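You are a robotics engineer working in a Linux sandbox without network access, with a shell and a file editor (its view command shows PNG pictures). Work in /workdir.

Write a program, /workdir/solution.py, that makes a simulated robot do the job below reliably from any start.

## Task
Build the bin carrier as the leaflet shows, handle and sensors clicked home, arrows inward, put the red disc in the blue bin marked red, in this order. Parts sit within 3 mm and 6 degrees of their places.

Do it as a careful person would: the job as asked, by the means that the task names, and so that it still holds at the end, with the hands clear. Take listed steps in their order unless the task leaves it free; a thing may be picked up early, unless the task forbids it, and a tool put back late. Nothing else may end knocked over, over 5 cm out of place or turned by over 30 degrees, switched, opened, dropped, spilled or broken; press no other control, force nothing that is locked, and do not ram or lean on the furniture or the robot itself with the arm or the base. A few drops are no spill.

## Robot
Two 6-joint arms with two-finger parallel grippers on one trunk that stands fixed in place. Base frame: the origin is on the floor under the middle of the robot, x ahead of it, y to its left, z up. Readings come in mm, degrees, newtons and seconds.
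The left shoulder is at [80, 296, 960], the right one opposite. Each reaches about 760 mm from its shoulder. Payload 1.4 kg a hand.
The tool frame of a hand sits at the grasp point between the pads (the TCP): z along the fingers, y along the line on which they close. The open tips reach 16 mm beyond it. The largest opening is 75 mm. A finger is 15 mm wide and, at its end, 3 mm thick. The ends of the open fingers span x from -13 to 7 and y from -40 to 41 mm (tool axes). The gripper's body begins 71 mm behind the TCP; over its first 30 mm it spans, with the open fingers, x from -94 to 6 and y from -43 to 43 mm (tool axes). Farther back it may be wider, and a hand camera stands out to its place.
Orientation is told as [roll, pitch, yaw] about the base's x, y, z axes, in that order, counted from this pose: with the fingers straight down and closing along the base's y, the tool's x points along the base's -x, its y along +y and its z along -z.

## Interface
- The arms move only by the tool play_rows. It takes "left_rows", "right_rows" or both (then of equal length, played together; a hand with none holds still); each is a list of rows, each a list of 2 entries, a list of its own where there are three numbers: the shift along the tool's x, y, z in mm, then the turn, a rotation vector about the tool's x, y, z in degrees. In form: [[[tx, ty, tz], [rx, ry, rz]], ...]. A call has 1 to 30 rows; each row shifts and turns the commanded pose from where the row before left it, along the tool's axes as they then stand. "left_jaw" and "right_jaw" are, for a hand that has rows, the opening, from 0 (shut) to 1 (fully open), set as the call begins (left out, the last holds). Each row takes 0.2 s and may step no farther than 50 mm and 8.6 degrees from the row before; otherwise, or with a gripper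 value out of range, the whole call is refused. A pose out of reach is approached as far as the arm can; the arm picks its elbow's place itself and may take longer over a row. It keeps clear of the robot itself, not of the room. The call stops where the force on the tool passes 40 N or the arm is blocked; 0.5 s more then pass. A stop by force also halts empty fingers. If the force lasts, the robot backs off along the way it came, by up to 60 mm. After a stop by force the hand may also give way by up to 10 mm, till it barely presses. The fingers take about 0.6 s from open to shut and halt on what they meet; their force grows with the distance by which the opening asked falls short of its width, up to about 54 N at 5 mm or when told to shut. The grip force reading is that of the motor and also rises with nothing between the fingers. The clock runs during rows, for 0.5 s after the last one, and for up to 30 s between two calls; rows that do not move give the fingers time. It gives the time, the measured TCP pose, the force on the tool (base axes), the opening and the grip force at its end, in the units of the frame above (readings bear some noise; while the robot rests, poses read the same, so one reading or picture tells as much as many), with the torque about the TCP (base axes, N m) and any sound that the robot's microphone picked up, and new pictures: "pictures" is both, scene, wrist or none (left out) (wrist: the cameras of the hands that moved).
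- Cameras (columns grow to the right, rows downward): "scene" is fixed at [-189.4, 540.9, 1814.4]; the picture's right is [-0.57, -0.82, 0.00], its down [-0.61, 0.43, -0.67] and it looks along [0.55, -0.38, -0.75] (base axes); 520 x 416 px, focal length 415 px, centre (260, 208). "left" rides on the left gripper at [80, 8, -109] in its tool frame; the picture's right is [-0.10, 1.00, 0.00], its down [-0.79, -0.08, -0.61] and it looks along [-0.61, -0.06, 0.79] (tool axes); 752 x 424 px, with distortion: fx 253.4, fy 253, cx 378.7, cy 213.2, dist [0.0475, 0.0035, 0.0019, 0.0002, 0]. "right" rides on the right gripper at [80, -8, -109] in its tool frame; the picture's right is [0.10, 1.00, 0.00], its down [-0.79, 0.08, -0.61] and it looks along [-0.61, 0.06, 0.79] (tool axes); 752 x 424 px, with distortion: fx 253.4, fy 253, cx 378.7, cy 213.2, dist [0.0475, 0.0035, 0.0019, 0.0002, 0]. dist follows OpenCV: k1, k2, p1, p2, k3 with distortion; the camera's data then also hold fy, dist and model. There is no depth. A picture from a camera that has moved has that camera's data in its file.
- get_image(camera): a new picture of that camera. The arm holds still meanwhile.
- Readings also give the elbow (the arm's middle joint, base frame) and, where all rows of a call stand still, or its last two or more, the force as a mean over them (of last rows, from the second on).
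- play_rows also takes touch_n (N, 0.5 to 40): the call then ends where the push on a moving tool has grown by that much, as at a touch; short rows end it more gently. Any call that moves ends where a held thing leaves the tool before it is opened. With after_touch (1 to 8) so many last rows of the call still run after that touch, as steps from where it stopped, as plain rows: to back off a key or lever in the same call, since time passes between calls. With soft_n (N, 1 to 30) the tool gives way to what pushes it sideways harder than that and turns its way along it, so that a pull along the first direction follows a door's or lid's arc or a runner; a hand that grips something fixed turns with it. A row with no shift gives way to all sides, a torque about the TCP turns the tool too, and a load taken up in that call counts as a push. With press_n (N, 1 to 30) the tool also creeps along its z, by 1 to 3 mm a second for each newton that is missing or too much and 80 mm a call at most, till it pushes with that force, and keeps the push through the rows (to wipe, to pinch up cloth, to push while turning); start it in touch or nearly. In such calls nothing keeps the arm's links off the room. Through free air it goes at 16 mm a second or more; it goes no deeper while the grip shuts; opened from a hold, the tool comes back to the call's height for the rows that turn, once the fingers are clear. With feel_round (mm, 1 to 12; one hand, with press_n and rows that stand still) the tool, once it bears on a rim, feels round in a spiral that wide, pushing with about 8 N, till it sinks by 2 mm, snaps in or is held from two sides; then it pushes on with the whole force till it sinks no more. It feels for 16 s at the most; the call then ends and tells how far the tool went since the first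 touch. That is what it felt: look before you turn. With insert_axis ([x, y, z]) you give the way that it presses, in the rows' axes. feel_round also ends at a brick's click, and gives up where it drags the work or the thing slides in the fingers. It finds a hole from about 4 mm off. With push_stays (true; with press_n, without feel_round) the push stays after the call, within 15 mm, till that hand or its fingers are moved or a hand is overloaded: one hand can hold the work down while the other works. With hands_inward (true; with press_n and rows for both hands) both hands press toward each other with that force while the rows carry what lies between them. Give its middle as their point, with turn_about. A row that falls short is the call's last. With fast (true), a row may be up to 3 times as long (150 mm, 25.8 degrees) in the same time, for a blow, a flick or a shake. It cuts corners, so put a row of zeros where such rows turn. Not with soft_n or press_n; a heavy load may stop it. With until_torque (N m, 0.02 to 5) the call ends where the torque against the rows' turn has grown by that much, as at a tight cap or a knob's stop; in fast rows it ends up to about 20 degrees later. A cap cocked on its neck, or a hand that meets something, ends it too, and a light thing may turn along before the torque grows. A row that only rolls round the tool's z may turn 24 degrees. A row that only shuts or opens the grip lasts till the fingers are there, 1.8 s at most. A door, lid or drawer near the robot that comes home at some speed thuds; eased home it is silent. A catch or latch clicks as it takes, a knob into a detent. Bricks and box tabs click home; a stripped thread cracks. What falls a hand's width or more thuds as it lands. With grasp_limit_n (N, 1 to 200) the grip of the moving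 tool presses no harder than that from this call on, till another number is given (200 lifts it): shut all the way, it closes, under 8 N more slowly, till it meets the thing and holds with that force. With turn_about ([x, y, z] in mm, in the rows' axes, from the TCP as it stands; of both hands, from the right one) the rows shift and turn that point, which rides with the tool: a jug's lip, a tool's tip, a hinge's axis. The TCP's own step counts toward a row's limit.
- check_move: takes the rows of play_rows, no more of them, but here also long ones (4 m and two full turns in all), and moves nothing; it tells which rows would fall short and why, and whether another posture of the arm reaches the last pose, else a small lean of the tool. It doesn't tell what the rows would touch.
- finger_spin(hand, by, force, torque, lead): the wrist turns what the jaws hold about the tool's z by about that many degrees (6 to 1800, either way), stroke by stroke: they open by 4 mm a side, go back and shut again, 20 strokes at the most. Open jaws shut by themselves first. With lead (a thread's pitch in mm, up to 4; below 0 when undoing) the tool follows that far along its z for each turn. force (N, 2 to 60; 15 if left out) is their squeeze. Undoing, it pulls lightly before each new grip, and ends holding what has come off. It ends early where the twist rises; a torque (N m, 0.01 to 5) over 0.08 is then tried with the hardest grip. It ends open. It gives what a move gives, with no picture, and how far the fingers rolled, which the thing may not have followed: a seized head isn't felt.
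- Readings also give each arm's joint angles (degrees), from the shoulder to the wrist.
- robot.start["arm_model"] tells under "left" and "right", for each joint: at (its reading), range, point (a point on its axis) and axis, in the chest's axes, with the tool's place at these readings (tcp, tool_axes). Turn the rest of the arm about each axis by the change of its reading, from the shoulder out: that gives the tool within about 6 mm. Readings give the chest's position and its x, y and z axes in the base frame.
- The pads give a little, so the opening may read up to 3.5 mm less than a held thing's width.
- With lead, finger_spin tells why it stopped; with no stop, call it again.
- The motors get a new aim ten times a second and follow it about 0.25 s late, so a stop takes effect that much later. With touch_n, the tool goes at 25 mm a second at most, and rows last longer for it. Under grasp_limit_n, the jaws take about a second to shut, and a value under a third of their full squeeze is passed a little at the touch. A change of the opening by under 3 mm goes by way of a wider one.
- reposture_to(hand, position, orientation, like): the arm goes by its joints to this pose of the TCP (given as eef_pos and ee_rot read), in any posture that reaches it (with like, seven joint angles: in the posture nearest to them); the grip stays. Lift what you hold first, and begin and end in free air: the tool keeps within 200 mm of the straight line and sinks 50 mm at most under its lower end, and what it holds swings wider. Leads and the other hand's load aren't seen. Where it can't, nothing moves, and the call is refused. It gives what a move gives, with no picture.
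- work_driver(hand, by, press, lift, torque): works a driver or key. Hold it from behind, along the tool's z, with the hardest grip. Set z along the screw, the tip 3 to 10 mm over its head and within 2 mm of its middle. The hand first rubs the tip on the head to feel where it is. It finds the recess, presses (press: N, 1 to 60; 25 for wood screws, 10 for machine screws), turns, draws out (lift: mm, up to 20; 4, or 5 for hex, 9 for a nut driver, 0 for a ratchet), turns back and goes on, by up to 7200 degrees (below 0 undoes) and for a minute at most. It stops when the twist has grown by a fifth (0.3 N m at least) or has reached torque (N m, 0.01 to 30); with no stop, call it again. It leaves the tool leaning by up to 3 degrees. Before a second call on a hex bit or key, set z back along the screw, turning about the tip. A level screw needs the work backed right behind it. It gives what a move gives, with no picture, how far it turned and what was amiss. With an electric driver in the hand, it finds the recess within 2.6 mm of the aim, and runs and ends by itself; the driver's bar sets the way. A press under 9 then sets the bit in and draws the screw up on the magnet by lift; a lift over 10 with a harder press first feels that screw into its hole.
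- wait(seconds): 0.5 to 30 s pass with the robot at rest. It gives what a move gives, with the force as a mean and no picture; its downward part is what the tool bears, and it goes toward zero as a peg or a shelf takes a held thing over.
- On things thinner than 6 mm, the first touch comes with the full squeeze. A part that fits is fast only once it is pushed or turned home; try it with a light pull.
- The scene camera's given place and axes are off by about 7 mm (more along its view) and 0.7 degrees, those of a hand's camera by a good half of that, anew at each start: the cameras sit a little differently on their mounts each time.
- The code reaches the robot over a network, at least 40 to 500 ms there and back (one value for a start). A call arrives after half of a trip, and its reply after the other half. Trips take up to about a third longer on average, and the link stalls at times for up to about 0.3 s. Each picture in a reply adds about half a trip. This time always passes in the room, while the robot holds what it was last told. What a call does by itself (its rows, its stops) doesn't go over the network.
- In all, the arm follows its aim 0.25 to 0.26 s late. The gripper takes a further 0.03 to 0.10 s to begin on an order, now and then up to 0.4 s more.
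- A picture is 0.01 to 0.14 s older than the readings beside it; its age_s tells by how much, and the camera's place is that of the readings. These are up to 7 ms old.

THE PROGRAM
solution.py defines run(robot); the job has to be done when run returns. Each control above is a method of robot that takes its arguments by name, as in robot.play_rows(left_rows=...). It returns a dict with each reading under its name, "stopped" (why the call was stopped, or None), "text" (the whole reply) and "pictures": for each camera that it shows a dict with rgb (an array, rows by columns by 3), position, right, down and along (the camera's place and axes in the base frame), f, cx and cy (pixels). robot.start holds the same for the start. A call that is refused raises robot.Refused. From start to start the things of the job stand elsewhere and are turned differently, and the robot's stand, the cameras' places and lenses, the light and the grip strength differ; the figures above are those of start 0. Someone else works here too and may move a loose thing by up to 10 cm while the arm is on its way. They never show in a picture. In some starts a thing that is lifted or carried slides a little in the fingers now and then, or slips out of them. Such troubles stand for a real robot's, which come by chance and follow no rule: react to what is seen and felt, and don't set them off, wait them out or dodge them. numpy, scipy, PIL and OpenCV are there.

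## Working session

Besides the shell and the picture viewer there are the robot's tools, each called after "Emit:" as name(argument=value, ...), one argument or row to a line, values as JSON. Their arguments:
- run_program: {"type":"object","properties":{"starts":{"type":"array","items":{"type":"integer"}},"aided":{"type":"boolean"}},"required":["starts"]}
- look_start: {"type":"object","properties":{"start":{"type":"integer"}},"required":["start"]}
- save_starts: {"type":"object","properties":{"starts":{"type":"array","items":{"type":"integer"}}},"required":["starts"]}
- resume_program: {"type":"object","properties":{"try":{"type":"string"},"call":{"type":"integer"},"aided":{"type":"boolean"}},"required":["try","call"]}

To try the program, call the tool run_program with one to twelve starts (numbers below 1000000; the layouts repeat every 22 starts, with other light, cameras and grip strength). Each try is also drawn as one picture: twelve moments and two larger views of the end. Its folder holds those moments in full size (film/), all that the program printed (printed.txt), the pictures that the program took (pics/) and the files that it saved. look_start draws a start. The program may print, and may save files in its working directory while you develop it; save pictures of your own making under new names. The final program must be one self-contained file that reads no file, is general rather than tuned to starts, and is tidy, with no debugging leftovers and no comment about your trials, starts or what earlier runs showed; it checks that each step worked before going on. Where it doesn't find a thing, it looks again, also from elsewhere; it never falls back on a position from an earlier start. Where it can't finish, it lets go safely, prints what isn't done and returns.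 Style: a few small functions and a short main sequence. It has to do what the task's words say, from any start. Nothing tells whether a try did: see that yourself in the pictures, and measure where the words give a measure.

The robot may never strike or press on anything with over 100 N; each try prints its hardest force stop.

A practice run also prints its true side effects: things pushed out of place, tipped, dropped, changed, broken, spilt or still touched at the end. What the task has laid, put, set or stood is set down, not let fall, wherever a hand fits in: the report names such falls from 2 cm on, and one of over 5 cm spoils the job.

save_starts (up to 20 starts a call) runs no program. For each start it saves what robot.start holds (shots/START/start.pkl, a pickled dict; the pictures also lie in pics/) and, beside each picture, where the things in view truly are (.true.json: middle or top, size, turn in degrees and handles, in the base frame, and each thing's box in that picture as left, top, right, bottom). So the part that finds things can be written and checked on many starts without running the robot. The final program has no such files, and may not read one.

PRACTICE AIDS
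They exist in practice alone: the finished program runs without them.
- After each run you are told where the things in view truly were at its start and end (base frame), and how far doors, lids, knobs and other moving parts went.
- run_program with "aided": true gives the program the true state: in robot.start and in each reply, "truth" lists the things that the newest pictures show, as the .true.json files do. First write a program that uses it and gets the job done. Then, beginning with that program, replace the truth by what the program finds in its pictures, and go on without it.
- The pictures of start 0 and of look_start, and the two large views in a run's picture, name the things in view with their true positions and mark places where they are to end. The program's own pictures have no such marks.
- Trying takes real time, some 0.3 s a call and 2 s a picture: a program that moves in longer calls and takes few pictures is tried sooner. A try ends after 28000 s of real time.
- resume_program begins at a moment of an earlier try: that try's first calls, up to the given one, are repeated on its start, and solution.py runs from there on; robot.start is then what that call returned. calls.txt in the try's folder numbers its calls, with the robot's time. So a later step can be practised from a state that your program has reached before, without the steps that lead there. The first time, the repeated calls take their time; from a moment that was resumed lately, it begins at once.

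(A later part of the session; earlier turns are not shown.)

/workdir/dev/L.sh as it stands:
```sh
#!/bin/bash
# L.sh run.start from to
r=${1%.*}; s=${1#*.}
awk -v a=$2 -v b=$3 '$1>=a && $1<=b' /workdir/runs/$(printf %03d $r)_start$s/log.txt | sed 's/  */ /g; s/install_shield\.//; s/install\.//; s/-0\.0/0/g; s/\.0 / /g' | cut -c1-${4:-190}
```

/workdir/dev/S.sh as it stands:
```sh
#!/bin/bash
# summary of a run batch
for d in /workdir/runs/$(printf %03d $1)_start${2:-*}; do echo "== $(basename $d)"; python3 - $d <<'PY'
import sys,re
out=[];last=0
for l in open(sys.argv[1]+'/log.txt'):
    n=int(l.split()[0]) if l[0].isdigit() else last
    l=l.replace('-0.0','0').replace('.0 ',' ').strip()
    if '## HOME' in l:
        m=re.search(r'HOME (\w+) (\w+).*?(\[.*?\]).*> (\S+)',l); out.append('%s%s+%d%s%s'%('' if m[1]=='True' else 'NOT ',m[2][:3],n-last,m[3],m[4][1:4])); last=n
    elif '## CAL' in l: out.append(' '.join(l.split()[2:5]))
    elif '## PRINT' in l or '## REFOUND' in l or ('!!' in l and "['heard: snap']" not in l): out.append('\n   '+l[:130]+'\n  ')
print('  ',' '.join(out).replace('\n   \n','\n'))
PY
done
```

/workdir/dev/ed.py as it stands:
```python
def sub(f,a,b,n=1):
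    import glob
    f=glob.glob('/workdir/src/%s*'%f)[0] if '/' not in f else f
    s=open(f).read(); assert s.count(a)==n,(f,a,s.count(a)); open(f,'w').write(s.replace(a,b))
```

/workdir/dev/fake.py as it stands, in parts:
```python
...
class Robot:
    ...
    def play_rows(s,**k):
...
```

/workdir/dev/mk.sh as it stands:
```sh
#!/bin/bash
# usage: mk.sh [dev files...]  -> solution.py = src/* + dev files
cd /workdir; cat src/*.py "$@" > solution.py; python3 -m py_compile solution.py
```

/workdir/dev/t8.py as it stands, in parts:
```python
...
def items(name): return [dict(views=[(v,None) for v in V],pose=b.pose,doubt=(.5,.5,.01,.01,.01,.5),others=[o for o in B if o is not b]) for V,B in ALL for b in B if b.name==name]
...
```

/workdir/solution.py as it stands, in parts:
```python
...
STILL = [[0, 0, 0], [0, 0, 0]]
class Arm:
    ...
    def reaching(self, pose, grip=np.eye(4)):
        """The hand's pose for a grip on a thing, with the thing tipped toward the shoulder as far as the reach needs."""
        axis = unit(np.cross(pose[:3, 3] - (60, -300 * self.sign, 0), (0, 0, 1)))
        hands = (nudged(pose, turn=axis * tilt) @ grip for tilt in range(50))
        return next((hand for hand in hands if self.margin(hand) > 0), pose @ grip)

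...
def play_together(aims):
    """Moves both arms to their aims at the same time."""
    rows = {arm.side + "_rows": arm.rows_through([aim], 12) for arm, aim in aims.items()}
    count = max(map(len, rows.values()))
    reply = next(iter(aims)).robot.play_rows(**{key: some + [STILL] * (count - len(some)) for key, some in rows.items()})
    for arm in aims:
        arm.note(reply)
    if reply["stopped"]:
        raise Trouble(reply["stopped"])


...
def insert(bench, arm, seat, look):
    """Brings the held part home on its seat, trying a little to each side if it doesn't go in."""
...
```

```bash
cd /workdir && cat src/70* src/72*; cat dev/drop.py; cat dev/ed.py
```

```text
# ---------------------------------------------------------------- keeping track of the bench

RESTING, LEVEL = (2, 2, .3, .05, .05, 1.5), (8, 8, 2, .5, .5, 6)
HELD, ASKEW = (1.5, 1.5, 1.5, 3, 3, 3), (4, 4, 4, 5, 5, 5)
SLIDES = list(itertools.product((0, 12, -12, 24, -24, 36, -36), (0, 8, 16)))


class Bench:
    """The two arms, and all things found so far."""

    def __init__(self, robot):
        self.robot, self.parts, self.plate = robot, [], None
        self.arms = self.right, self.left = Arm(robot, "right"), Arm(robot, "left")

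    def other(self, arm):
        return self.left if arm is self.right else self.right

    def all(self, kind):
        """The parts of a kind that aren't mounted yet, the nearest to the plate first."""
        parts = [part for part in self.parts if part.name == kind.name]
        return sorted(parts, key=lambda part: norm(part.centre() - self.plate.centre()))

    def bins(self):
        return [part for kind in BINS.values() for part in self.all(kind)]

    def resting(self, but=None):
        return [part for part in self.parts if part not in (but, self.right.held, self.left.held)]

    def obstacles(self, arm):
        return self.resting() + self.other(arm).bodies(self.other(arm).pose)

    def mount(self, part):
        """From now on the part counts as a piece of the plate."""
        place = inv(self.plate.pose) @ part.pose
        self.plate.shape(self.plate.solids + [solid.at(place) for solid in part.solids])
        self.parts.remove(part)

    def look(self, arm):
        """Takes a picture, and brings the hand's pose, the things in view and the grip up to date."""
        view, parts = arm.view(), self.resting()
        told, view.doubt = view.pose, (3, 3, 3, 1, 1, 1)
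        bodies = self.obstacles(arm) + arm.bodies(view.pose)[1:]
        for reach in (18, 6):
            trials = [copy.copy(part) for part in parts]
            fit([view], trials, [body for body in bodies if body not in parts], reach)
            for part, trial in zip(parts, trials):
                part.seen, part.missed, part.support = trial.seen, trial.missed, trial.support
                if part.is_sure() and reach == 6:
                    part.pose = trial.pose
            parts = [part for part in parts if part.is_sure()]
        if parts:
            arm.local = np.array(gap(told, view.pose))
        view.pose, view.doubt = arm.pose, FIXED
        if arm.held:
            arm.hold(arm.held, self.seen_grip(arm, view) if arm.held.sign else arm.grip)
        return view

    def seen_grip(self, arm, view):
        """How the held part sits in the fingers; it may have slid down and turned between the pads."""
        trials = []
        for turn, drop in SLIDES:
            trials.append(arm.held.at(raised(view.pose @ frame(pitch=turn) @ inv(arm.grip), -drop), HELD))
            fit([view], trials[-1:], self.obstacles(arm))
            if trials[0].support > 0.7:
                break
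        best = max(trials, key=Body.score)
        arm.held.seen, arm.held.support = best.seen, best.support
        return inv(best.pose) @ view.pose if best.is_sure() else arm.grip

    def room(self, arm, poses):
        """The least distance that the hand and its load keep from everything else along some poses."""
        return min((min(clearance(bodies, self.obstacles(arm)), *(body.bottom() - DECK for body in bodies))
                    for bodies in map(arm.bodies, poses)), default=30)

    def route(self, arm, goal, height, slant):
        """Poses up to a height, across, and down to a goal, and how much room they lack."""
        legs = []
        for pose in (arm.pose, goal):
            top = nudged(pose, np.multiply((-slant, 0, 1), max(height - pose[2, 3], 0)))
            legs.append([arm.reaching(pose) for pose in line(pose, top, 25)])
        start, end = (np.clip(arm.joints(leg[-1]), *arm.limits.T) for leg in legs)
        across = [nudged(arm.corrected(forward(arm.sign, joints), arm.errors), *arm.local)
                  for joints in np.linspace(start, end, int(np.abs(end - start).max() / 4) + 2)[1:-1]]
        needed = 24 if arm.held and arm.held.weight else 14
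        lack = max(needed - self.room(arm, across), 0) + max(7 - self.room(arm, legs[0] + legs[1]), 0)
        return legs[0] + across + legs[1][::-1] + [goal], lack

    def travel(self, arm, goal):
        """Takes the hand to a pose by the lowest way that is clear."""
        best, least = None, np.inf
        for height, slant in itertools.product(np.arange(min(arm.pose[2, 3], goal[2, 3]), 1190, 15), (0, 0.6)):
            way, lack = self.route(arm, goal, height, slant)
            if lack < least - 1:
                best, least = way, lack
            if least <= 1:
                break
        arm.play([arm.aim_for(pose) for pose in best], 40)

    def park(self, arm):
        goal = tool(270, -330 * arm.sign, 1000, 10)
        if norm(gap(arm.pose, goal)[0]) > 30:
            self.travel(arm, goal)


# ---------------------------------------------------------------- finding things

VIEWPOINTS = [(0, 0, 0), (10, -80, 0), (10, 80, 0), (-50, 0, 0), (-20, -130, 25), (-20, 130, -25), (60, 0, 0),
              (-100, 0, 0)]


def sight_plate(arm):
    """Looks at the plate from several poses; yields each reading, and the true pose over the plate."""
    for x, y, z, lean, yaw in [(420, 150, 975, 10, 0), (400, 40, 960, 12, 0), (400, 110, 950, 8, -35)]:
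        arm.move(tool(x, -arm.sign * y, z, lean, -arm.sign * yaw))
        view = arm.view()
        trials = [PLATE.at(pose, (10, 10, 10, 4, 4, 4))
                  for pose in candidates(view, PLATE.sign, frame(495, -10, DECK), 140, range(-20, 21, 2), 4)]
        for trial, reach in itertools.product(trials, (24, 12)):
            fit([view], [trial], reach=reach)
        plate = max(trials, key=Body.score, default=PLATE)
        if plate.is_sure():
            yield arm, arm.read, inv(plate.pose) @ view.pose
    arm.move(tool(270, -200 * arm.sign, 1000, 10))


def calibrate(bench):
    """Finds the plate, and from it how far each arm truly is from its readings."""
    def misfit(values):
        plate, errors = frame(*values[:2], DECK, yaw=values[2]), dict(zip(bench.arms, values[3:].reshape(2, 9)))
        gaps = [np.concatenate(gap(arm.corrected(read, errors[arm]), plate @ hand)) / (1, 1, 1, .2, .2, .2)
                for arm, read, hand in sights]
        return np.concatenate(gaps + [error / (.5, .5, .5, 3, 3, 3, 8, 8, 8) for error in errors.values()])

    for needed in (5, 4, 2):
        sights = []
        for arm in bench.arms:
            bench.park(bench.other(arm))
            sights += sight_plate(arm)
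        result = least_squares(misfit, np.r_[500, np.zeros(20)])
        if len(sights) >= needed and len({sight[0] for sight in sights}) == 2 and result.cost < 600 / needed:
            bench.right.errors, bench.left.errors = result.x[3:].reshape(2, 9)
            bench.plate = PLATE.at(frame(*result.x[:2], DECK, yaw=result.x[2]), RESTING)
            bench.parts.append(bench.plate)
            return
    raise Trouble("the plate was not found")


def dropped(view, body, level):
    """The body moved along the line of sight till it rests on a level."""
    ray = body.centre() - view.eye()[:3, 3]
    return body.at(nudged(body.pose, ray * (level - body.bottom()) / ray[2]), body.doubt)


def is_miscoloured(view, part):
    """Whether a sign that should be white shows another bin's colour."""
    colour, height, patches = part.sign
    pixel = view.project(apply(part.pose, [[(*patches[0][0].mean(0), height)]]))
    return colour == "white" and any(lookup(colour_map(view, other), pixel) > 0.1 for other in ("red", "green"))


def spot(bench, view, kind, around, doubt):
    """The things of a kind that a picture shows near a point and that aren't known yet, the clearest first."""
    trials, known = [], list(bench.parts)
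    turns = range(-90, 90, 6) if kind.radius < 70 else range(-42, 43, 3)
    shapes = [GUIDE, TOPPLED_GUIDE] if kind.name == GUIDE.name and doubt is ASKEW else [kind]
    levels = {kind.level, TRAY} if doubt is LEVEL else {kind.level, BENCH, TRAY, DECK}
    room = min(np.ptp(kind.corners, axis=0).min() / 2 - 4.5, 6)
    for pose in candidates(view, kind.sign, frame(*around, kind.level), 240, turns, 8):
        for shape, turn, level in itertools.product(shapes, {0, 180} - {*kind.twins[1:]}, levels):
            trials.append(dropped(view, shape.at(pose @ frame(yaw=turn), doubt), level))
    for trial in trials:
        for reach, trial.doubt in [(18, LEVEL), (8, doubt)]:
            fit([view], [trial], bench.parts, reach)
    for trial in sorted(filter(Body.is_sure, trials), key=Body.score, reverse=True):
        centre = trial.centre()
        is_new = all(norm(centre - one.centre()) > 10 and one.distance([centre]) > room for one in known)
        if is_new and centre[0] < 620 and not is_miscoloured(view, trial):
            known.append(trial)
    return known[len(bench.parts):]


def survey(bench, kinds, around, doubt=LEVEL, first=0):
    """Finds a thing for each of the listed kinds, looking at a place from several sides if need be."""
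    (x, y), missing = around, list(kinds)
    arm = bench.right if y < 0 else bench.left
    bench.park(bench.other(arm))
    for dx, dy, yaw in np.roll(VIEWPOINTS, -first, axis=0):
        bench.travel(arm, arm.reaching(tool(x + dx, y + dy, 985 + kinds[0].middle[2], 12, yaw)))
        view = bench.look(arm)
        for kind in dict.fromkeys(missing):
            for part in spot(bench, view, kind, around, doubt)[:missing.count(kind)]:
                if doubt is LEVEL:
                    part = kind.at(frame(*part.pose[:2, 3], kind.level, yaw=yaw_of(part.pose)), RESTING)
                bench.parts.append(part)
                missing.remove(kind)
        if not missing:
            return
    raise Trouble("not found: " + ", ".join(kind.name for kind in missing))


def find_shield(bench):
    """The shield stands in its holders behind the bins, or else in the plate's slots."""
    x, y, _ = np.mean([part.centre() for part in bench.bins()], axis=0)
    for dx, dy, yaw in VIEWPOINTS[:4]:
        bench.travel(bench.left, tool(x + dx, y + dy, 1030, 20, yaw))
        view = bench.look(bench.left)
        poses = [part.pose @ frame(BIN_TO_SHIELD, BIN_PITCH * round((y - part.centre()[1]) / BIN_PITCH))
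                 for part in bench.bins()]
        trials = [SHIELD.at(pose, (4, 6, .3, .1, .1, 1)) for pose in poses + [bench.plate.pose @ dict(STEPS)[SHIELD]]]
        for trial, reach in itertools.product(trials, (8, 4)):
            fit([view], [trial], bench.parts, reach)
        shield = max(trials, key=Body.score)
        if shield.score() > 22:
            bench.parts.append(shield.at(shield.pose, RESTING))
            return
    raise Trouble("not found: shield")


def find_again(bench, part, attempt=0):
    """Looks for a part that has been moved, or has fallen, near where it last was."""
    around = np.clip(part.centre()[:2], (330, -600), (480, 600))
    bench.parts.remove(part)
    try:
        if part.sign:
            survey(bench, [part], around, LEVEL if part is bench.plate else ASKEW, attempt)
        else:
            find_shield(bench)
        vars(part).update(vars(bench.parts.pop()))
    finally:
        bench.parts.append(part)


def take_stock(bench):
    """Raises the hands, and finds the plate and all parts."""
    for arm in bench.arms:
        arm.move(tool(arm.pose[0, 3] - 25, arm.pose[1, 3], 1000, 8))
        arm.jaw(0)
    calibrate(bench)
    survey(bench, [GUIDE] * 4 + [SENSOR] * 3 + [DISC, HANDLE], (410, -470))
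    bench.parts.append(DISC_POST.at(bench.all(DISC)[0].pose, RESTING))
    survey(bench, [BINS[colour] for colour in ("red", "green", "white")], (420, 430))
    find_shield(bench)

import random
_rng=random.Random(); _DROPS=collections.Counter()
DROP={'guide':2}
_play=Arm.play
def _dropplay(self,aims,step=30,**o):
    if self.held and step==40 and 'hands' not in _stack() and 'tip_over' not in _stack():
        key=(self.held.name,len(_B[0].parts))
        if _DROPS[key]<DROP.get(self.held.name,0) and len(aims)>5:
            _DROPS[key]+=1
            k=_rng.randrange(2,len(aims)-2)
            _play(self,aims[:k],step)
            log('## DROP',self.held.pose)
            with contextlib.suppress(Trouble): _play(self,aims[k:k+2],step,**{self.side+'_jaw':(self.width+5)/75})
            with contextlib.suppress(Trouble): self.jaw(0)
            raise Trouble('test drop')
    return _play(self,aims,step,**o)
Arm.play=_dropplay
_init2=Bench.__init__
def _seed(self,robot): _rng.seed(str(robot.start['left_eef_pos'])); _init2(self,robot)
Bench.__init__=_seed
STEPS=STEPS[:5]; BIN_STEPS=[]
def print(*a,**k):
    if 'file' in k: _print(*a,**k)
    else: log('## PRINT',*a)
def sub(f,a,b,n=1):
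    import glob
    f=glob.glob('/workdir/src/%s*'%f)[0] if '/' not in f else f
    s=open(f).read(); assert s.count(a)==n,(f,a,s.count(a)); open(f,'w').write(s.replace(a,b))
```

```bash
cd /workdir && cp -r src dev/src_v5 && python3 - <<'E'
import glob
fs=sorted(glob.glob('src/*.py'))
for i,f in enumerate(fs):
    s=open(f).read().strip('\n')
    open(f,'w').write(s+('\n\n\n' if i<len(fs)-1 else '\n'))
import sys; sys.path.insert(0,'dev')
from ed import sub
sub('60','''"""The hand's pose for a grip on a thing, with the thing tipped toward the shoulder as far as the reach needs."""''','''"""The hand's pose for a grip on a thing, tipped toward the shoulder as far as the reach needs."""''')
sub('60','''    count = max(map(len, rows.values()))
    reply = next(iter(aims)).robot.play_rows(**{key: some + [STILL] * (count - len(some)) for key, some in rows.items()})
''','''    robot, count = next(iter(aims)).robot, max(map(len, rows.values()))
    reply = robot.play_rows(**{key: some + [STILL] * (count - len(some)) for key, some in rows.items()})
''')
E
dev/mk.sh; awk 'length>120{print FILENAME": "FNR": "length}' solution.py; wc -l solution.py; python3 -m pyflakes solution.py; python3 -m pycodestyle --max-line-length=120 solution.py | head; dev/mk.sh dev/log.py
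```

```text
1289 solution.py
python3.13: No module named pyflakes
python3.13: No module named pycodestyle
```

Emit:
run_program(
  starts=[27,40,7,51,55,63],
  aided=true,
)

```text
start 27: the program ran to its end; ended at 769 s after 454 calls; force stops 0; side effects: none; picture: runs/022_start27/film.png
truly, at the start (base frame, mm): carrier plate middle [491.0, -26.0, 876.0], turned -90.0 degrees; bin guide middle [397.0, -301.0, 866.0], turned -89.0 degrees; bin guide middle [398.0, -353.0, 866.0], turned -89.0 degrees; bin guide middle [398.0, -405.0, 866.0], turned -89.0 degrees; bin guide middle [399.0, -457.0, 866.0], turned -89.0 degrees; splash shield middle [547.0, 434.0, 906.0], turned -92.0 degrees; carrier bin middle [434.0, 575.0, 895.0], turned -92.0 degrees; carrier bin middle [430.0, 438.0, 895.0], turned -92.0 degrees; carrier bin middle [425.0, 301.0, 895.0], turned -92.0 degrees; bin sensor middle [354.0, -514.0, 865.0], turned -89.0 degrees; bin sensor middle [400.0, -514.0, 865.0], turned -89.0 degrees; bin sensor middle [446.0, -513.0, 865.0], turned -89.0 degrees; pull handle middle [402.0, -634.0, 876.0], turned 1.0 degrees; red disc middle [401.0, -578.0, 890.0], turned 91.0 degrees; blue bin marked red top [442.0, 575.0, 859.0], turned -92.0 degrees; guide parts tray middle [399.0, -466.0, 869.0], turned -89.0 degrees
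truly, at the end (base frame, mm): carrier plate middle [389.0, -19.0, 876.0], turned -90.0 degrees; bin guide middle [399.0, 167.0, 872.0], turned -90.0 degrees; bin guide middle [399.0, 43.0, 872.0], turned -90.0 degrees; bin guide middle [399.0, -81.0, 872.0], turned -90.0 degrees; bin guide middle [399.0, -205.0, 872.0], turned -90.0 degrees; splash shield middle [477.0, -19.0, 912.0], turned 90.0 degrees; carrier bin middle [400.0, 104.0, 901.0], turned -90.0 degrees; carrier bin middle [400.0, -19.0, 901.0], turned -90.0 degrees; carrier bin middle [402.0, -143.0, 901.0], turned -90.0 degrees; bin sensor middle [322.0, 105.0, 871.0], turned -89.0 degrees; bin sensor middle [322.0, -19.0, 871.0], turned -90.0 degrees; bin sensor middle [322.0, -143.0, 871.0], turned -89.0 degrees; pull handle middle [298.0, -19.0, 882.0], turned 90.0 degrees; red disc middle [401.0, 108.0, 867.0], turned -152.0 degrees; blue bin marked red top [408.0, 104.0, 865.0], turned -90.0 degrees; guide parts tray middle [399.0, -466.0, 869.0], turned -89.0 degrees

start 40: the program ran to its end; ended at 1028 s after 606 calls; force stops 0; side effects: none; picture: runs/022_start40/film.png
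truly, at the start (base frame, mm): carrier plate middle [506.0, -10.0, 876.0], turned -98.0 degrees; bin guide middle [394.0, -296.0, 866.0], turned -90.0 degrees; bin guide middle [394.0, -348.0, 866.0], turned -90.0 degrees; bin guide middle [394.0, -400.0, 866.0], turned -90.0 degrees; bin guide middle [394.0, -452.0, 866.0], turned -90.0 degrees; splash shield middle [567.0, 437.0, 906.0], turned -88.0 degrees; carrier bin middle [443.0, 569.0, 895.0], turned -88.0 degrees; carrier bin middle [449.0, 432.0, 895.0], turned -88.0 degrees; carrier bin middle [455.0, 295.0, 895.0], turned -88.0 degrees; bin sensor middle [348.0, -509.0, 865.0], turned -90.0 degrees; bin sensor middle [394.0, -509.0, 865.0], turned -90.0 degrees; bin sensor middle [440.0, -509.0, 865.0], turned -90.0 degrees; pull handle middle [393.0, -629.0, 876.0], turned 0.0 degrees; red disc middle [394.0, -573.0, 890.0], turned 90.0 degrees; blue bin marked red top [451.0, 569.0, 859.0], turned -88.0 degrees; guide parts tray middle [394.0, -461.0, 869.0], turned -90.0 degrees
truly, at the end (base frame, mm): carrier plate middle [396.0, -9.0, 876.0], turned -90.0 degrees; bin guide middle [406.0, 178.0, 872.0], turned -90.0 degrees; bin guide middle [406.0, 53.0, 872.0], turned -90.0 degrees; bin guide middle [406.0, -71.0, 872.0], turned -90.0 degrees; bin guide middle [406.0, -195.0, 872.0], turned -90.0 degrees; splash shield middle [483.0, -9.0, 912.0], turned 90.0 degrees; carrier bin middle [408.0, 116.0, 901.0], turned -90.0 degrees; carrier bin middle [408.0, -10.0, 901.0], turned -90.0 degrees; carrier bin middle [407.0, -134.0, 901.0], turned -90.0 degrees; bin sensor middle [328.0, -8.0, 871.0], turned -90.0 degrees; bin sensor middle [329.0, 115.0, 871.0], turned -89.0 degrees; bin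 sensor middle [328.0, -132.0, 871.0], turned -91.0 degrees; pull handle middle [305.0, -9.0, 882.0], turned 90.0 degrees; red disc middle [417.0, 119.0, 867.0], turned -175.0 degrees; blue bin marked red top [415.0, 116.0, 865.0], turned -90.0 degrees; guide parts tray middle [394.0, -461.0, 869.0], turned -90.0 degrees
Trying again: stopped in row 8 (left hand): the held thing left the tool; the commanded pose is now the measured one

start 7: the program ran to its end; ended at 842 s after 525 calls; force stops 0; side effects: none; picture: runs/022_start7/film.png
truly, at the start (base frame, mm): carrier plate middle [535.0, -16.0, 876.0], turned -92.0 degrees; bin guide middle [413.0, -283.0, 866.0], turned -96.0 degrees; bin guide middle [408.0, -335.0, 866.0], turned -96.0 degrees; bin guide middle [403.0, -386.0, 866.0], turned -96.0 degrees; bin guide middle [398.0, -438.0, 866.0], turned -96.0 degrees; splash shield middle [562.0, 436.0, 906.0], turned -90.0 degrees; carrier bin middle [444.0, 574.0, 895.0], turned -90.0 degrees; carrier bin middle [444.0, 437.0, 895.0], turned -90.0 degrees; carrier bin middle [443.0, 300.0, 895.0], turned -90.0 degrees; bin sensor middle [347.0, -490.0, 865.0], turned -96.0 degrees; bin sensor middle [393.0, -495.0, 865.0], turned -96.0 degrees; bin sensor middle [438.0, -499.0, 865.0], turned -96.0 degrees; pull handle middle [381.0, -614.0, 876.0], turned -6.0 degrees; red disc middle [386.0, -559.0, 890.0], turned 84.0 degrees; blue bin marked red top [452.0, 574.0, 859.0], turned -90.0 degrees; guide parts tray middle [397.0, -447.0, 869.0], turned -96.0 degrees
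truly, at the end (base frame, mm): carrier plate middle [404.0, -15.0, 876.0], turned -92.0 degrees; bin guide middle [419.0, 171.0, 872.0], turned -92.0 degrees; bin guide middle [415.0, 47.0, 872.0], turned -92.0 degrees; bin guide middle [412.0, -76.0, 872.0], turned -92.0 degrees; bin guide middle [408.0, -201.0, 872.0], turned -92.0 degrees; splash shield middle [492.0, -18.0, 912.0], turned 88.0 degrees; carrier bin middle [417.0, 109.0, 901.0], turned -91.0 degrees; carrier bin middle [414.0, -14.0, 901.0], turned -92.0 degrees; carrier bin middle [410.0, -138.0, 901.0], turned -92.0 degrees; bin sensor middle [340.0, 112.0, 871.0], turned -92.0 degrees; bin sensor middle [337.0, -12.0, 871.0], turned -91.0 degrees; bin sensor middle [333.0, -136.0, 871.0], turned -91.0 degrees; pull handle middle [313.0, -12.0, 882.0], turned 88.0 degrees; red disc middle [416.0, 111.0, 867.0], turned 148.0 degrees; blue bin marked red top [425.0, 109.0, 865.0], turned -91.0 degrees; guide parts tray middle [397.0, -447.0, 869.0], turned -96.0 degrees

start 51: the program ran to its end; ended at 876 s after 485 calls; force stops 0; side effects: none; picture: runs/022_start51/film.png
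truly, at the start (base frame, mm): carrier plate middle [535.0, -16.0, 876.0], turned -92.0 degrees; bin guide middle [413.0, -283.0, 866.0], turned -96.0 degrees; bin guide middle [408.0, -335.0, 866.0], turned -96.0 degrees; bin guide middle [403.0, -386.0, 866.0], turned -96.0 degrees; bin guide middle [398.0, -438.0, 866.0], turned -96.0 degrees; splash shield middle [562.0, 436.0, 906.0], turned -90.0 degrees; carrier bin middle [444.0, 574.0, 895.0], turned -90.0 degrees; carrier bin middle [444.0, 437.0, 895.0], turned -90.0 degrees; carrier bin middle [443.0, 300.0, 895.0], turned -90.0 degrees; bin sensor middle [347.0, -490.0, 865.0], turned -96.0 degrees; bin sensor middle [393.0, -495.0, 865.0], turned -96.0 degrees; bin sensor middle [438.0, -499.0, 865.0], turned -96.0 degrees; pull handle middle [381.0, -614.0, 876.0], turned -6.0 degrees; red disc middle [386.0, -559.0, 890.0], turned 84.0 degrees; blue bin marked red top [452.0, 574.0, 859.0], turned -90.0 degrees; guide parts tray middle [397.0, -447.0, 869.0], turned -96.0 degrees
truly, at the end (base frame, mm): carrier plate middle [404.0, -13.0, 876.0], turned -91.0 degrees; bin guide middle [419.0, 173.0, 872.0], turned -91.0 degrees; bin guide middle [415.0, 48.0, 872.0], turned -91.0 degrees; bin guide middle [413.0, -76.0, 872.0], turned -91.0 degrees; bin guide middle [410.0, -200.0, 872.0], turned -91.0 degrees; splash shield middle [492.0, -16.0, 912.0], turned 89.0 degrees; carrier bin middle [419.0, 111.0, 901.0], turned -91.0 degrees; carrier bin middle [415.0, -13.0, 901.0], turned -91.0 degrees; carrier bin middle [412.0, -138.0, 901.0], turned -91.0 degrees; bin sensor middle [340.0, 112.0, 871.0], turned -91.0 degrees; bin sensor middle [337.0, -12.0, 871.0], turned -90.0 degrees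; bin sensor middle [334.0, -136.0, 871.0], turned -90.0 degrees; pull handle middle [313.0, -11.0, 882.0], turned 89.0 degrees; red disc middle [416.0, 111.0, 867.0], turned 160.0 degrees; blue bin marked red top [427.0, 111.0, 865.0], turned -91.0 degrees; guide parts tray middle [397.0, -447.0, 869.0], turned -96.0 degrees
Trying again: the guide is not where it was

start 55: the program ran to its end; ended at 842 s after 490 calls; force stops 0; side effects: none; picture: runs/022_start55/film.png
truly, at the start (base frame, mm): carrier plate middle [520.0, -16.0, 876.0], turned -96.0 degrees; bin guide middle [419.0, -285.0, 866.0], turned -94.0 degrees; bin guide middle [416.0, -337.0, 866.0], turned -94.0 degrees; bin guide middle [413.0, -389.0, 866.0], turned -94.0 degrees; bin guide middle [409.0, -441.0, 866.0], turned -94.0 degrees; splash shield middle [555.0, 420.0, 906.0], turned -95.0 degrees; carrier bin middle [450.0, 567.0, 895.0], turned -95.0 degrees; carrier bin middle [438.0, 430.0, 895.0], turned -95.0 degrees; carrier bin middle [426.0, 294.0, 895.0], turned -95.0 degrees; bin sensor middle [360.0, -495.0, 865.0], turned -94.0 degrees; bin sensor middle [406.0, -498.0, 865.0], turned -94.0 degrees; bin sensor middle [452.0, -501.0, 865.0], turned -94.0 degrees; pull handle middle [398.0, -618.0, 876.0], turned -4.0 degrees; red disc middle [402.0, -562.0, 890.0], turned 86.0 degrees; blue bin marked red top [457.0, 566.0, 859.0], turned -95.0 degrees; guide parts tray middle [409.0, -450.0, 869.0], turned -94.0 degrees
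truly, at the end (base frame, mm): carrier plate middle [404.0, -15.0, 876.0], turned -90.0 degrees; bin guide middle [413.0, 171.0, 872.0], turned -90.0 degrees; bin guide middle [413.0, 47.0, 872.0], turned -90.0 degrees; bin guide middle [414.0, -77.0, 872.0], turned -90.0 degrees; bin guide middle [414.0, -201.0, 872.0], turned -90.0 degrees; splash shield middle [491.0, -16.0, 912.0], turned 90.0 degrees; carrier bin middle [413.0, 109.0, 901.0], turned -90.0 degrees; carrier bin middle [414.0, -16.0, 901.0], turned -90.0 degrees; carrier bin middle [415.0, -139.0, 901.0], turned -90.0 degrees; bin sensor middle [336.0, 109.0, 871.0], turned -89.0 degrees; bin sensor middle [336.0, -15.0, 871.0], turned -90.0 degrees; bin sensor middle [337.0, -139.0, 871.0], turned -90.0 degrees; pull handle middle [312.0, -15.0, 882.0], turned 90.0 degrees; red disc middle [415.0, 108.0, 867.0], turned -168.0 degrees; blue bin marked red top [420.0, 109.0, 865.0], turned -90.0 degrees; guide parts tray middle [409.0, -450.0, 869.0], turned -94.0 degrees

start 63: the program ran to its end; ended at 789 s after 462 calls; force stops 0; side effects: none; picture: runs/022_start63/film.png
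truly, at the start (base frame, mm): carrier plate middle [460.0, -18.0, 876.0], turned -88.0 degrees; bin guide middle [384.0, -277.0, 866.0], turned -87.0 degrees; bin guide middle [387.0, -329.0, 866.0], turned -87.0 degrees; bin guide middle [391.0, -381.0, 866.0], turned -87.0 degrees; bin guide middle [394.0, -433.0, 866.0], turned -87.0 degrees; splash shield middle [561.0, 411.0, 906.0], turned -94.0 degrees; carrier bin middle [453.0, 556.0, 895.0], turned -94.0 degrees; carrier bin middle [444.0, 420.0, 895.0], turned -94.0 degrees; carrier bin middle [434.0, 283.0, 895.0], turned -94.0 degrees; bin sensor middle [351.0, -492.0, 865.0], turned -87.0 degrees; bin sensor middle [397.0, -489.0, 865.0], turned -87.0 degrees; bin sensor middle [443.0, -487.0, 865.0], turned -87.0 degrees; pull handle middle [405.0, -609.0, 876.0], turned 3.0 degrees; red disc middle [401.0, -553.0, 890.0], turned 93.0 degrees; blue bin marked red top [461.0, 556.0, 859.0], turned -94.0 degrees; guide parts tray middle [394.0, -442.0, 869.0], turned -87.0 degrees
truly, at the end (base frame, mm): carrier plate middle [407.0, -17.0, 876.0], turned -90.0 degrees; bin guide middle [416.0, 169.0, 872.0], turned -90.0 degrees; bin guide middle [417.0, 45.0, 872.0], turned -90.0 degrees; bin guide middle [418.0, -79.0, 872.0], turned -89.0 degrees; bin guide middle [419.0, -203.0, 872.0], turned -89.0 degrees; splash shield middle [495.0, -17.0, 912.0], turned 90.0 degrees; carrier bin middle [419.0, 108.0, 901.0], turned -90.0 degrees; carrier bin middle [419.0, -16.0, 901.0], turned -90.0 degrees; carrier bin middle [421.0, -140.0, 901.0], turned -89.0 degrees; bin sensor middle [341.0, -142.0, 871.0], turned -89.0 degrees; bin sensor middle [340.0, -18.0, 871.0], turned -89.0 degrees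; bin sensor middle [339.0, 106.0, 871.0], turned -88.0 degrees; pull handle middle [316.0, -18.0, 882.0], turned 91.0 degrees; red disc middle [417.0, 109.0, 867.0], turned 175.0 degrees; blue bin marked red top [427.0, 108.0, 865.0], turned -90.0 degrees; guide parts tray middle [394.0, -442.0, 869.0], turned -87.0 degrees
```

```bash
cd /workdir; dev/S.sh 22
```

```text
== 022_start27
   CAL 5.3 54 gui+106[-0.1 0.4 0.0].73 gui+22[-0.2 0 -0.1].74 gui+24[-0.2 0.1 -0.1].65 gui+23[-0.4 -0.1 -0.1].75 shi+59[-0.2 0.3 0.1].88 sen+24[-0.2 0.4 -0.1].99 sen+22[-0.2 0.2 -0.1].99 sen+26[-0.1 0 -0.1].99 han+26[0 0.2 -0.1].83 gre+33[1.4 -0.2 0.5].84 whi+26[0.5 0.1 0.4].83 red+30[-0.2 1.6 0.3].84 
   446 ## REFOUND disc <404.2 107.8 871.3 -5.1 5.5 -43.1> 0.99/68
   dis+25[-1.4 -1.2 -4.6].99 gre+3[1.3 -0.1 0.7].86 whi+2[0.2 -0.2 0.8].85 red+2[-0.1 -1.3 1.0].78
== 022_start40
   CAL 8.7 54 
   102 !! stopped in row 8 (left hand): the held thing left the tool; the commanded pose is now the measured one ['stopped in row 8 (
   102 ## PRINT Trying again: stopped in row 8 (left hand): the held thing left the tool; the commanded pose is now the measured one
   107 ## REFOUND guide <401.4 1.9 860.8 -1.3 -0.3 -6.1> 0.98/114
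   gui+132[-0.1 0.2 0.0].82 gui+28[-0.1 0.1 -0.1].85 gui+26[-0.2 0.1 -0.1].97 gui+27[0 0.1 0].95 shi+65[-0.3 -0.4 0.0].87 sen+28[-0.1 0.2 -0.1].99 sen+27[-0.2 0.3 -0.1].99 sen+27[-0.2 0.2 -0.1].99 han+27[0 0.1 -0.1].88 gre+42[0.3 -1 0.4].77 NOT whi+33[2.1 0.9 0.4].81 whi+34[1.6 1.1 0.5].82 red+35[1 -0.7 0.2].86 
   567 ## REFOUND disc <411.7 115.4 880.2 -0.8 -0.1 54.0> 0.61/48
   dis+36[5.3 -2.9 4.3].61 gre+3[0.2 -0.8 0.3].83 whi+2[1.5 -1.3 -0.1].86 
   577 ## REFOUND red bin <409.6 112.4 864.3 3.7 0.8 -1.5> 0.85/194
   NOT red+5[3.3 -1.4 2.4].85 red+28[1.2 1.2 0.2].85
== 022_start51
   CAL 6.2 48 gui+117[-0.4 0.2 -0.1].94 
   121 ## PRINT Trying again: the guide is not where it was
   126 ## REFOUND guide <404.1 -300.6 855.1 1 -0.7 -8.8> 0.95/171
   gui+33[-0.7 0.1 -0.1].90 gui+22[-0.3 0.2 -0.1].96 gui+22[0.1 0.2 -0.1].97 shi+62[-0.2 -0.5 0.2].76 sen+24[-0.1 0.2 -0.1].99 sen+26[-0.1 0 -0.1].99 sen+22[-0.1 0 -0.1].99 han+25[-0.2 0.1 -0.3].85 gre+32[-0.3 0 0.4].78 whi+36[-0.3 1.3 0.4].75 red+31[1.1 1.7 0.2].86 
   477 ## REFOUND disc <405.3 105.2 870.2 -5.8 0.4 -89.3> 0.99/68
   dis+25[-4.9 -3.7 -5.7].99 gre+3[-0.4 0.2 0.4].80 whi+2[-0.4 1 0.5].84 red+2[1.2 1.1 0.6].78
== 022_start55
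   CAL 3.6 54 gui+105[-0.6 0.3 0].78 gui+27[-0.3 0.3 -0.1].76 gui+25[-0.2 0.2 -0.1].66 gui+23[0.4 -0.3 0].81 shi+79[-0.2 -0.4 0.0].85 sen+24[-0.2 0.4 -0.1].99 sen+27[0 0.3 -0.1].99 sen+26[0 0 -0.1].99 han+28[-0.1 0.3 -0.1].88 gre+32[0.2 -0.1 0.5].78 whi+29[0 -0.3 0.5].79 red+31[-1.4 0.3 0.2].85 
   482 ## REFOUND disc <403.2 105.8 870.1 -5.4 5.8 -42.2> 0.84/63
   dis+26[-2 -4.8 -5.8].84 gre+3[0 -0.1 0.7].81 whi+2[-0.2 -0.2 0.7].82 red+2[-1.6 0.3 0.9].81
== 022_start63
   CAL 6.2 54 gui+104[-0.4 0.3 -0.1].79 gui+26[-0.4 0 -0.1].64 gui+25[0 0.1 -0.1].88 gui+24[0.1 -0.1 0].89 shi+58[-0.4 -0.3 0.0].82 sen+24[-0.2 0.2 -0.1].99 sen+26[-0.2 -0.1 -0.1].99 sen+25[-0.2 -0.1 -0.1].99 han+25[-0.2 0.2 -0.2].89 gre+31[1.8 0.7 0.4].81 whi+31[1.1 1.1 0.4].81 red+29[1.8 0.7 0.3].83 
   454 ## REFOUND disc <402.8 107.9 869.4 0.6 5.7 0> 0.99/68
   dis+26[-2.7 -1.7 -6.6].99 gre+3[1.7 0.8 0.6].87 whi+2[0.9 1.1 0.7].85 red+2[1.7 0.7 0.8].79
== 022_start7
   CAL 7.8 48 gui+117[-0.5 0.5 0].76 gui+25[-0.2 0.3 -0.1].69 gui+27[-0.4 0.4 -0.1].72 gui+23[0.3 0.2 0.0].75 shi+63[-0.2 -0.2 -0.1].76 sen+28[0 0.9 -0.1].99 sen+20[0.1 0.3 -0.1].99 sen+28[0.2 0.1 -0.1].99 han+39[-0.1 0.5 -0.2].85 gre+29[-0.5 1 0.5].83 whi+32[-0.7 1.4 0.4].77 NOT red+28[2 -1 0.2].80 red+31[-0.9 0.3 0.2].81 
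   517 ## REFOUND disc <407.2 107.1 870.5 0 7.2 -5.3> 0.99/68
   dis+27[-4.7 -1.5 -5.2].99 gre+3[-0.6 1 0.8].78 whi+2[-1 0.9 0.9].76 red+2[-1.2 0.3 0.9].80
```

```bash
cd /workdir && dev/L.sh 22.40 535 582 190; cat dev/x.py
```

```text
535 look r local [-9.7 1.6 1.9 -0.6 -0.3 -0.7] di:0.98/68 po:0.48/19
536 pinch.settle.move r <383.5 -575.6 947.6 -0.6 -9.8 -4.8> w 55.1 F [-0.4 0.4 0.7]
537 pinch.settle.move r <385 -575.3 945.1 -0.3 -10.2 -4.8> w 55.1 F [-4.6 4.8 -1.5]
538 pinch.settle.move r <384.2 -574.5 907.3 -0.2 -10 -4.8> w 55.1 F [0.9 -1.2 1.4]
539 pinch.settle.move r <385.7 -574.3 906 -0.4 -10.1 -4.5> w 55.1 F [-1.8 1 0.6]
540 pick.pinch.jaw r <384.4 -575.7 905.9 -0.3 -10.1 -4.7> w 38.8 F [2.7 -2 1.3]
541 look r local [-10 1.8 1.3 0.2 -1.4 0] di:0.98/67 po:0.36/18
542 carry.pick.move r <384.5 -573.2 928.7 0.9 -10.7 -4.2> w 38.8 F [-6.6 4.2 -2.8] off [-17.6 -691.4 35.2 -13 14.6 -93.1]
543 look r local [-10 1.8 1.3 0.2 -1.4 0] di:0.93/66 po:0.48/32 off [-18 -692.2 35.7 -13.1 14.1 -92.9] grip <-4.2 -0.4 17.5 0.9 -11 -0.1>
544 carry.lay.travel r <381.5 86.3 905.5 6.8 -22.7 86.9> w 38.8 F [4.1 3.9 -0.6] off [-26.7 -24.3 13.4 -5.1 5.5 0.1]
545 look r local [-10 1.8 1.3 0.2 -1.4 0] pl:0.34/35 W:0.47/42 sh:0.00/18 off [-26.5 -26 11 -5.4 5.9 0.0] grip <-4.2 -0.4 17.5 0.9 -11 -0.1>
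546 lay.settle.move r <387.6 91.4 902.8 6 -23.6 86.9> w 38.8 F [-2.8 -2 6.7] off [-20.3 -19 10.8 -4.2 4.7 -0.2]
547 lay.settle.move r <392.8 97.9 917.8 3.6 -25.9 87.8> w 38.8 F [-3.8 -1.7 8.4] off [-14.5 -11.8 26.1 -2 2.4 -0.3]
548 lay.settle.move r <392.8 100.3 909.4 4 -25.9 88.1> w 38.8 F [-3.1 -1.7 8.0] off [-14.6 -9.4 17.7 -2 2.8 0.2]
549 lay.settle.move r <402.2 100.4 889.4 3.4 -25.3 88.1> w 38.8 F [-1.4 -1.1 1.9] off [-5 -9.5 -2.4 -2.6 2.3 -0.1]
550 lay.settle.move r <402.4 100.1 893.7 3.1 -25.5 88.2> w 38.8 F [0.2 -0.5 -1.2] off [-4.8 -9.7 2 -2.4 2 -0.1]
551 lay.settle.move r <403.6 104.6 881.9 3 -26 87.9> w 38.8 F [4 3.9 -0.9] off [-3.5 -5.1 -9.8 -1.9 1.9 -0.4]
552 lay.settle.move r <411.3 111.8 893.6 -0.3 -28.7 89.9> w 38.8 F [-6.7 -6.3 -1.9] off [4.9 2.8 2.4 0.8 -1.1 0]
553 lay.settle.move r <408.3 110 892.9 0 -28.6 89.7> w 38.8 F [-4 -4.9 -1.9] off [1.9 1 1.6 0.6 -0.9 0]
554 carry.release.move r <411.5 111.8 893.4 0 -28.6 89.5> w 38.8 F [-4.4 -5 -1.2]
555 carry.release.jaw r <411.5 111.9 894.4 0 -28.7 89.6> w 50.7 F [0.7 1.3 1.1]
556 carry.release.move r <411.2 84.6 931.9 0.9 -27.3 88.9> w 50.7 F [0.1 -0.5 0.0]
557 is_home.travel r <347.2 117.5 975.7 12 -17.6 -3.0> w 50.7 F [4.5 6.3 1.7]
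558 look r local [-1.1 -0.1 -3.5 -0.4 0.1 -0.4] pl:0.83/313 di:0.49/43 R:0.43/129 G:0.63/31 W:0.64/162 sh:0.47/53
559 survey.park.travel r <271.4 -327.3 1001 -0.4 -10 -0.1> w 50.7 F [1.1 0.8 0.1]
560 find_again.survey.travel l <408.6 113.4 985.1 -0.3 -11.5 -0.4> w 21.1 F [-0.6 0.4 -0.1]
561 look l local [-2.8 0.3 -0.8 -0.2 -0.3 -0.3] pl:0.85/141 R:0.45/132 G:0.73/79 W:0.59/146 sh:0.63/68
562 find_again.survey.travel l <417.1 35.5 987.3 -0.3 -11.7 -0.4> w 21.1 F [3.1 -1.1 1.5]
563 look l local [-4.1 1.9 -4.5 -1.1 -1.5 -0.7] pl:0.90/122 R:0.63/130 G:0.55/114 W:0.74/173 sh:0.35/73
564 find_again.survey.travel l <417.7 193.4 984.1 0.3 -11.4 -0.4> w 21.1 F [-0.1 -0.5 0.5]
565 look l local [-3.7 -2.1 0.1 0.1 -0.9 -0.5] pl:0.75/200 R:0.38/123 G:0.19/14 W:0.51/100 sh:0.44/62
566 find_again.survey.travel l <357.7 118.2 984.8 0 -11.2 -0.5> w 21.1 F [0.2 0.9 -1.6]
567 look l local [-2 0.6 -1 -0.2 0 -0.3] pl:0.84/556 R:0.47/120 G:0.81/126 W:0.73/153 sh:0.00/56
567 ## REFOUND disc <411.7 115.4 880.2 -0.8 -0.1 54.0> 0.61/48
567 ## HOME True disc [5.3 -2.9 4.3] <15.9 125.6 18.3 -0.8 -0.1 54.6> 0.61/48
568 is_home.park.travel l <273.7 330.3 998.3 0.3 -9.7 -0.6> w 21.1 F [0.5 -0.6 0.7]
569 is_home.travel r <344.3 -133.3 977 -0.1 -9.6 0.2> w 50.7 F [-1.9 -0.2 -0.8]
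570 look r local [-3.3 1 0.7 -0.1 0.1 -0.5] pl:0.88/567 R:0.55/104 G:0.83/209 W:0.81/133 sh:0.08/57
570 ## HOME True green bin [0.2 -0.8 0.3] <10.8 -124.8 0.3 0 0 0.0> 0.83/209
571 is_home.travel r <346 -8.8 979.3 0.2 -9.8 0.1> w 50.7 F [-2.3 -2.2 -1.4]
572 look r local [-1.4 1.3 -1 -0.3 0.4 -0.5] pl:0.89/576 R:0.55/109 G:0.78/182 W:0.86/207 sh:0.25/33 di:0.22/19
572 ## HOME True white bin [1.5 -1.3 -0.1] <12.1 -1.3 -0.1 0 0 0> 0.86/207
573 is_home.travel r <348.2 113 976.4 9.1 -15.8 -2.0> w 50.7 F [1.6 2.2 1.0]
574 look r local [-1.1 0 -3.3 -0.4 0.1 -0.4] pl:0.85/382 R:0.38/140 G:0.59/50 W:0.70/163 sh:0.69/58 di:0.72/52
575 survey.park.travel r <271.1 -327.2 1000.2 -0.6 -9.9 -0.1> w 50.7 F [0 -0.5 -1.9]
576 find_again.survey.travel l <409.6 114 1022.6 -0.1 -11.9 -0.7> w 21.1 F [-0.6 1.7 -0.2]
577 look l local [-4.3 -0.2 -1.9 -0.3 -0.7 -0.2] pl:0.31/161 G:0.75/115 W:0.49/152 sh:0.40/84 di:0.67/56
577 ## REFOUND red bin <409.6 112.4 864.3 3.7 0.8 -1.5> 0.85/194
577 ## HOME False red bin [3.3 -1.4 2.4] <13.9 122.6 2.4 3.8 0.8 -1.0> 0.85/194
577 ## PLAN t=982 cpu=85 3 left red bin [<-10 47.5 70 0 -20 0.0> 10] <409.6 112.4 864.3 3.7 0.8 -1.5> <406.3 113.8 861.9 0 0 -0.5>
578 pick.approach.jaw l <407.5 113.1 1021.3 -0.2 -12.6 -0.3> w 26.2 F [1.1 -1.1 1.4]
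579 pick.approach.travel l <401.9 152 972.2 3.6 -18.4 -3.1> w 26.2 F [2.7 -2.7 0.4]
580 look l local [-3.7 -1.8 -0.6 -0.2 -0.2 -0.8] pl:0.86/279 G:0.43/46 W:0.71/121 sh:0.93/75 di:0.66/56 R:0.79/225
581 pinch.settle.move l <400.3 152.2 965.2 4.2 -19.5 -4.0> w 26.2 F [5.4 -2.4 2.5]
582 pinch.settle.move l <401.4 155.6 967.9 4.7 -20.1 -3.7> w 26.2 F [2 -0.9 0.7]
import glob,pickle,sys,numpy as np
r,s=sys.argv[1].split('.'); last=None
for f in sorted(glob.glob(f'/workdir/runs/{int(r):03d}_start{s}/v*.pkl')):
    d=pickle.load(open(f,'rb')); T=d['truth']
    if not T: continue
    T=T['things'] if isinstance(T,dict) else T
    c=[(t['centre'],t['yaw'],t.get('tilt')) for t in T if sys.argv[2] in t['name'] and 'centre' in t and eval(sys.argv[3],dict(zip('xyz',t['centre'])))]
    if c and c!=last: print(f[-7:-4],d['side'],c); last=c
```

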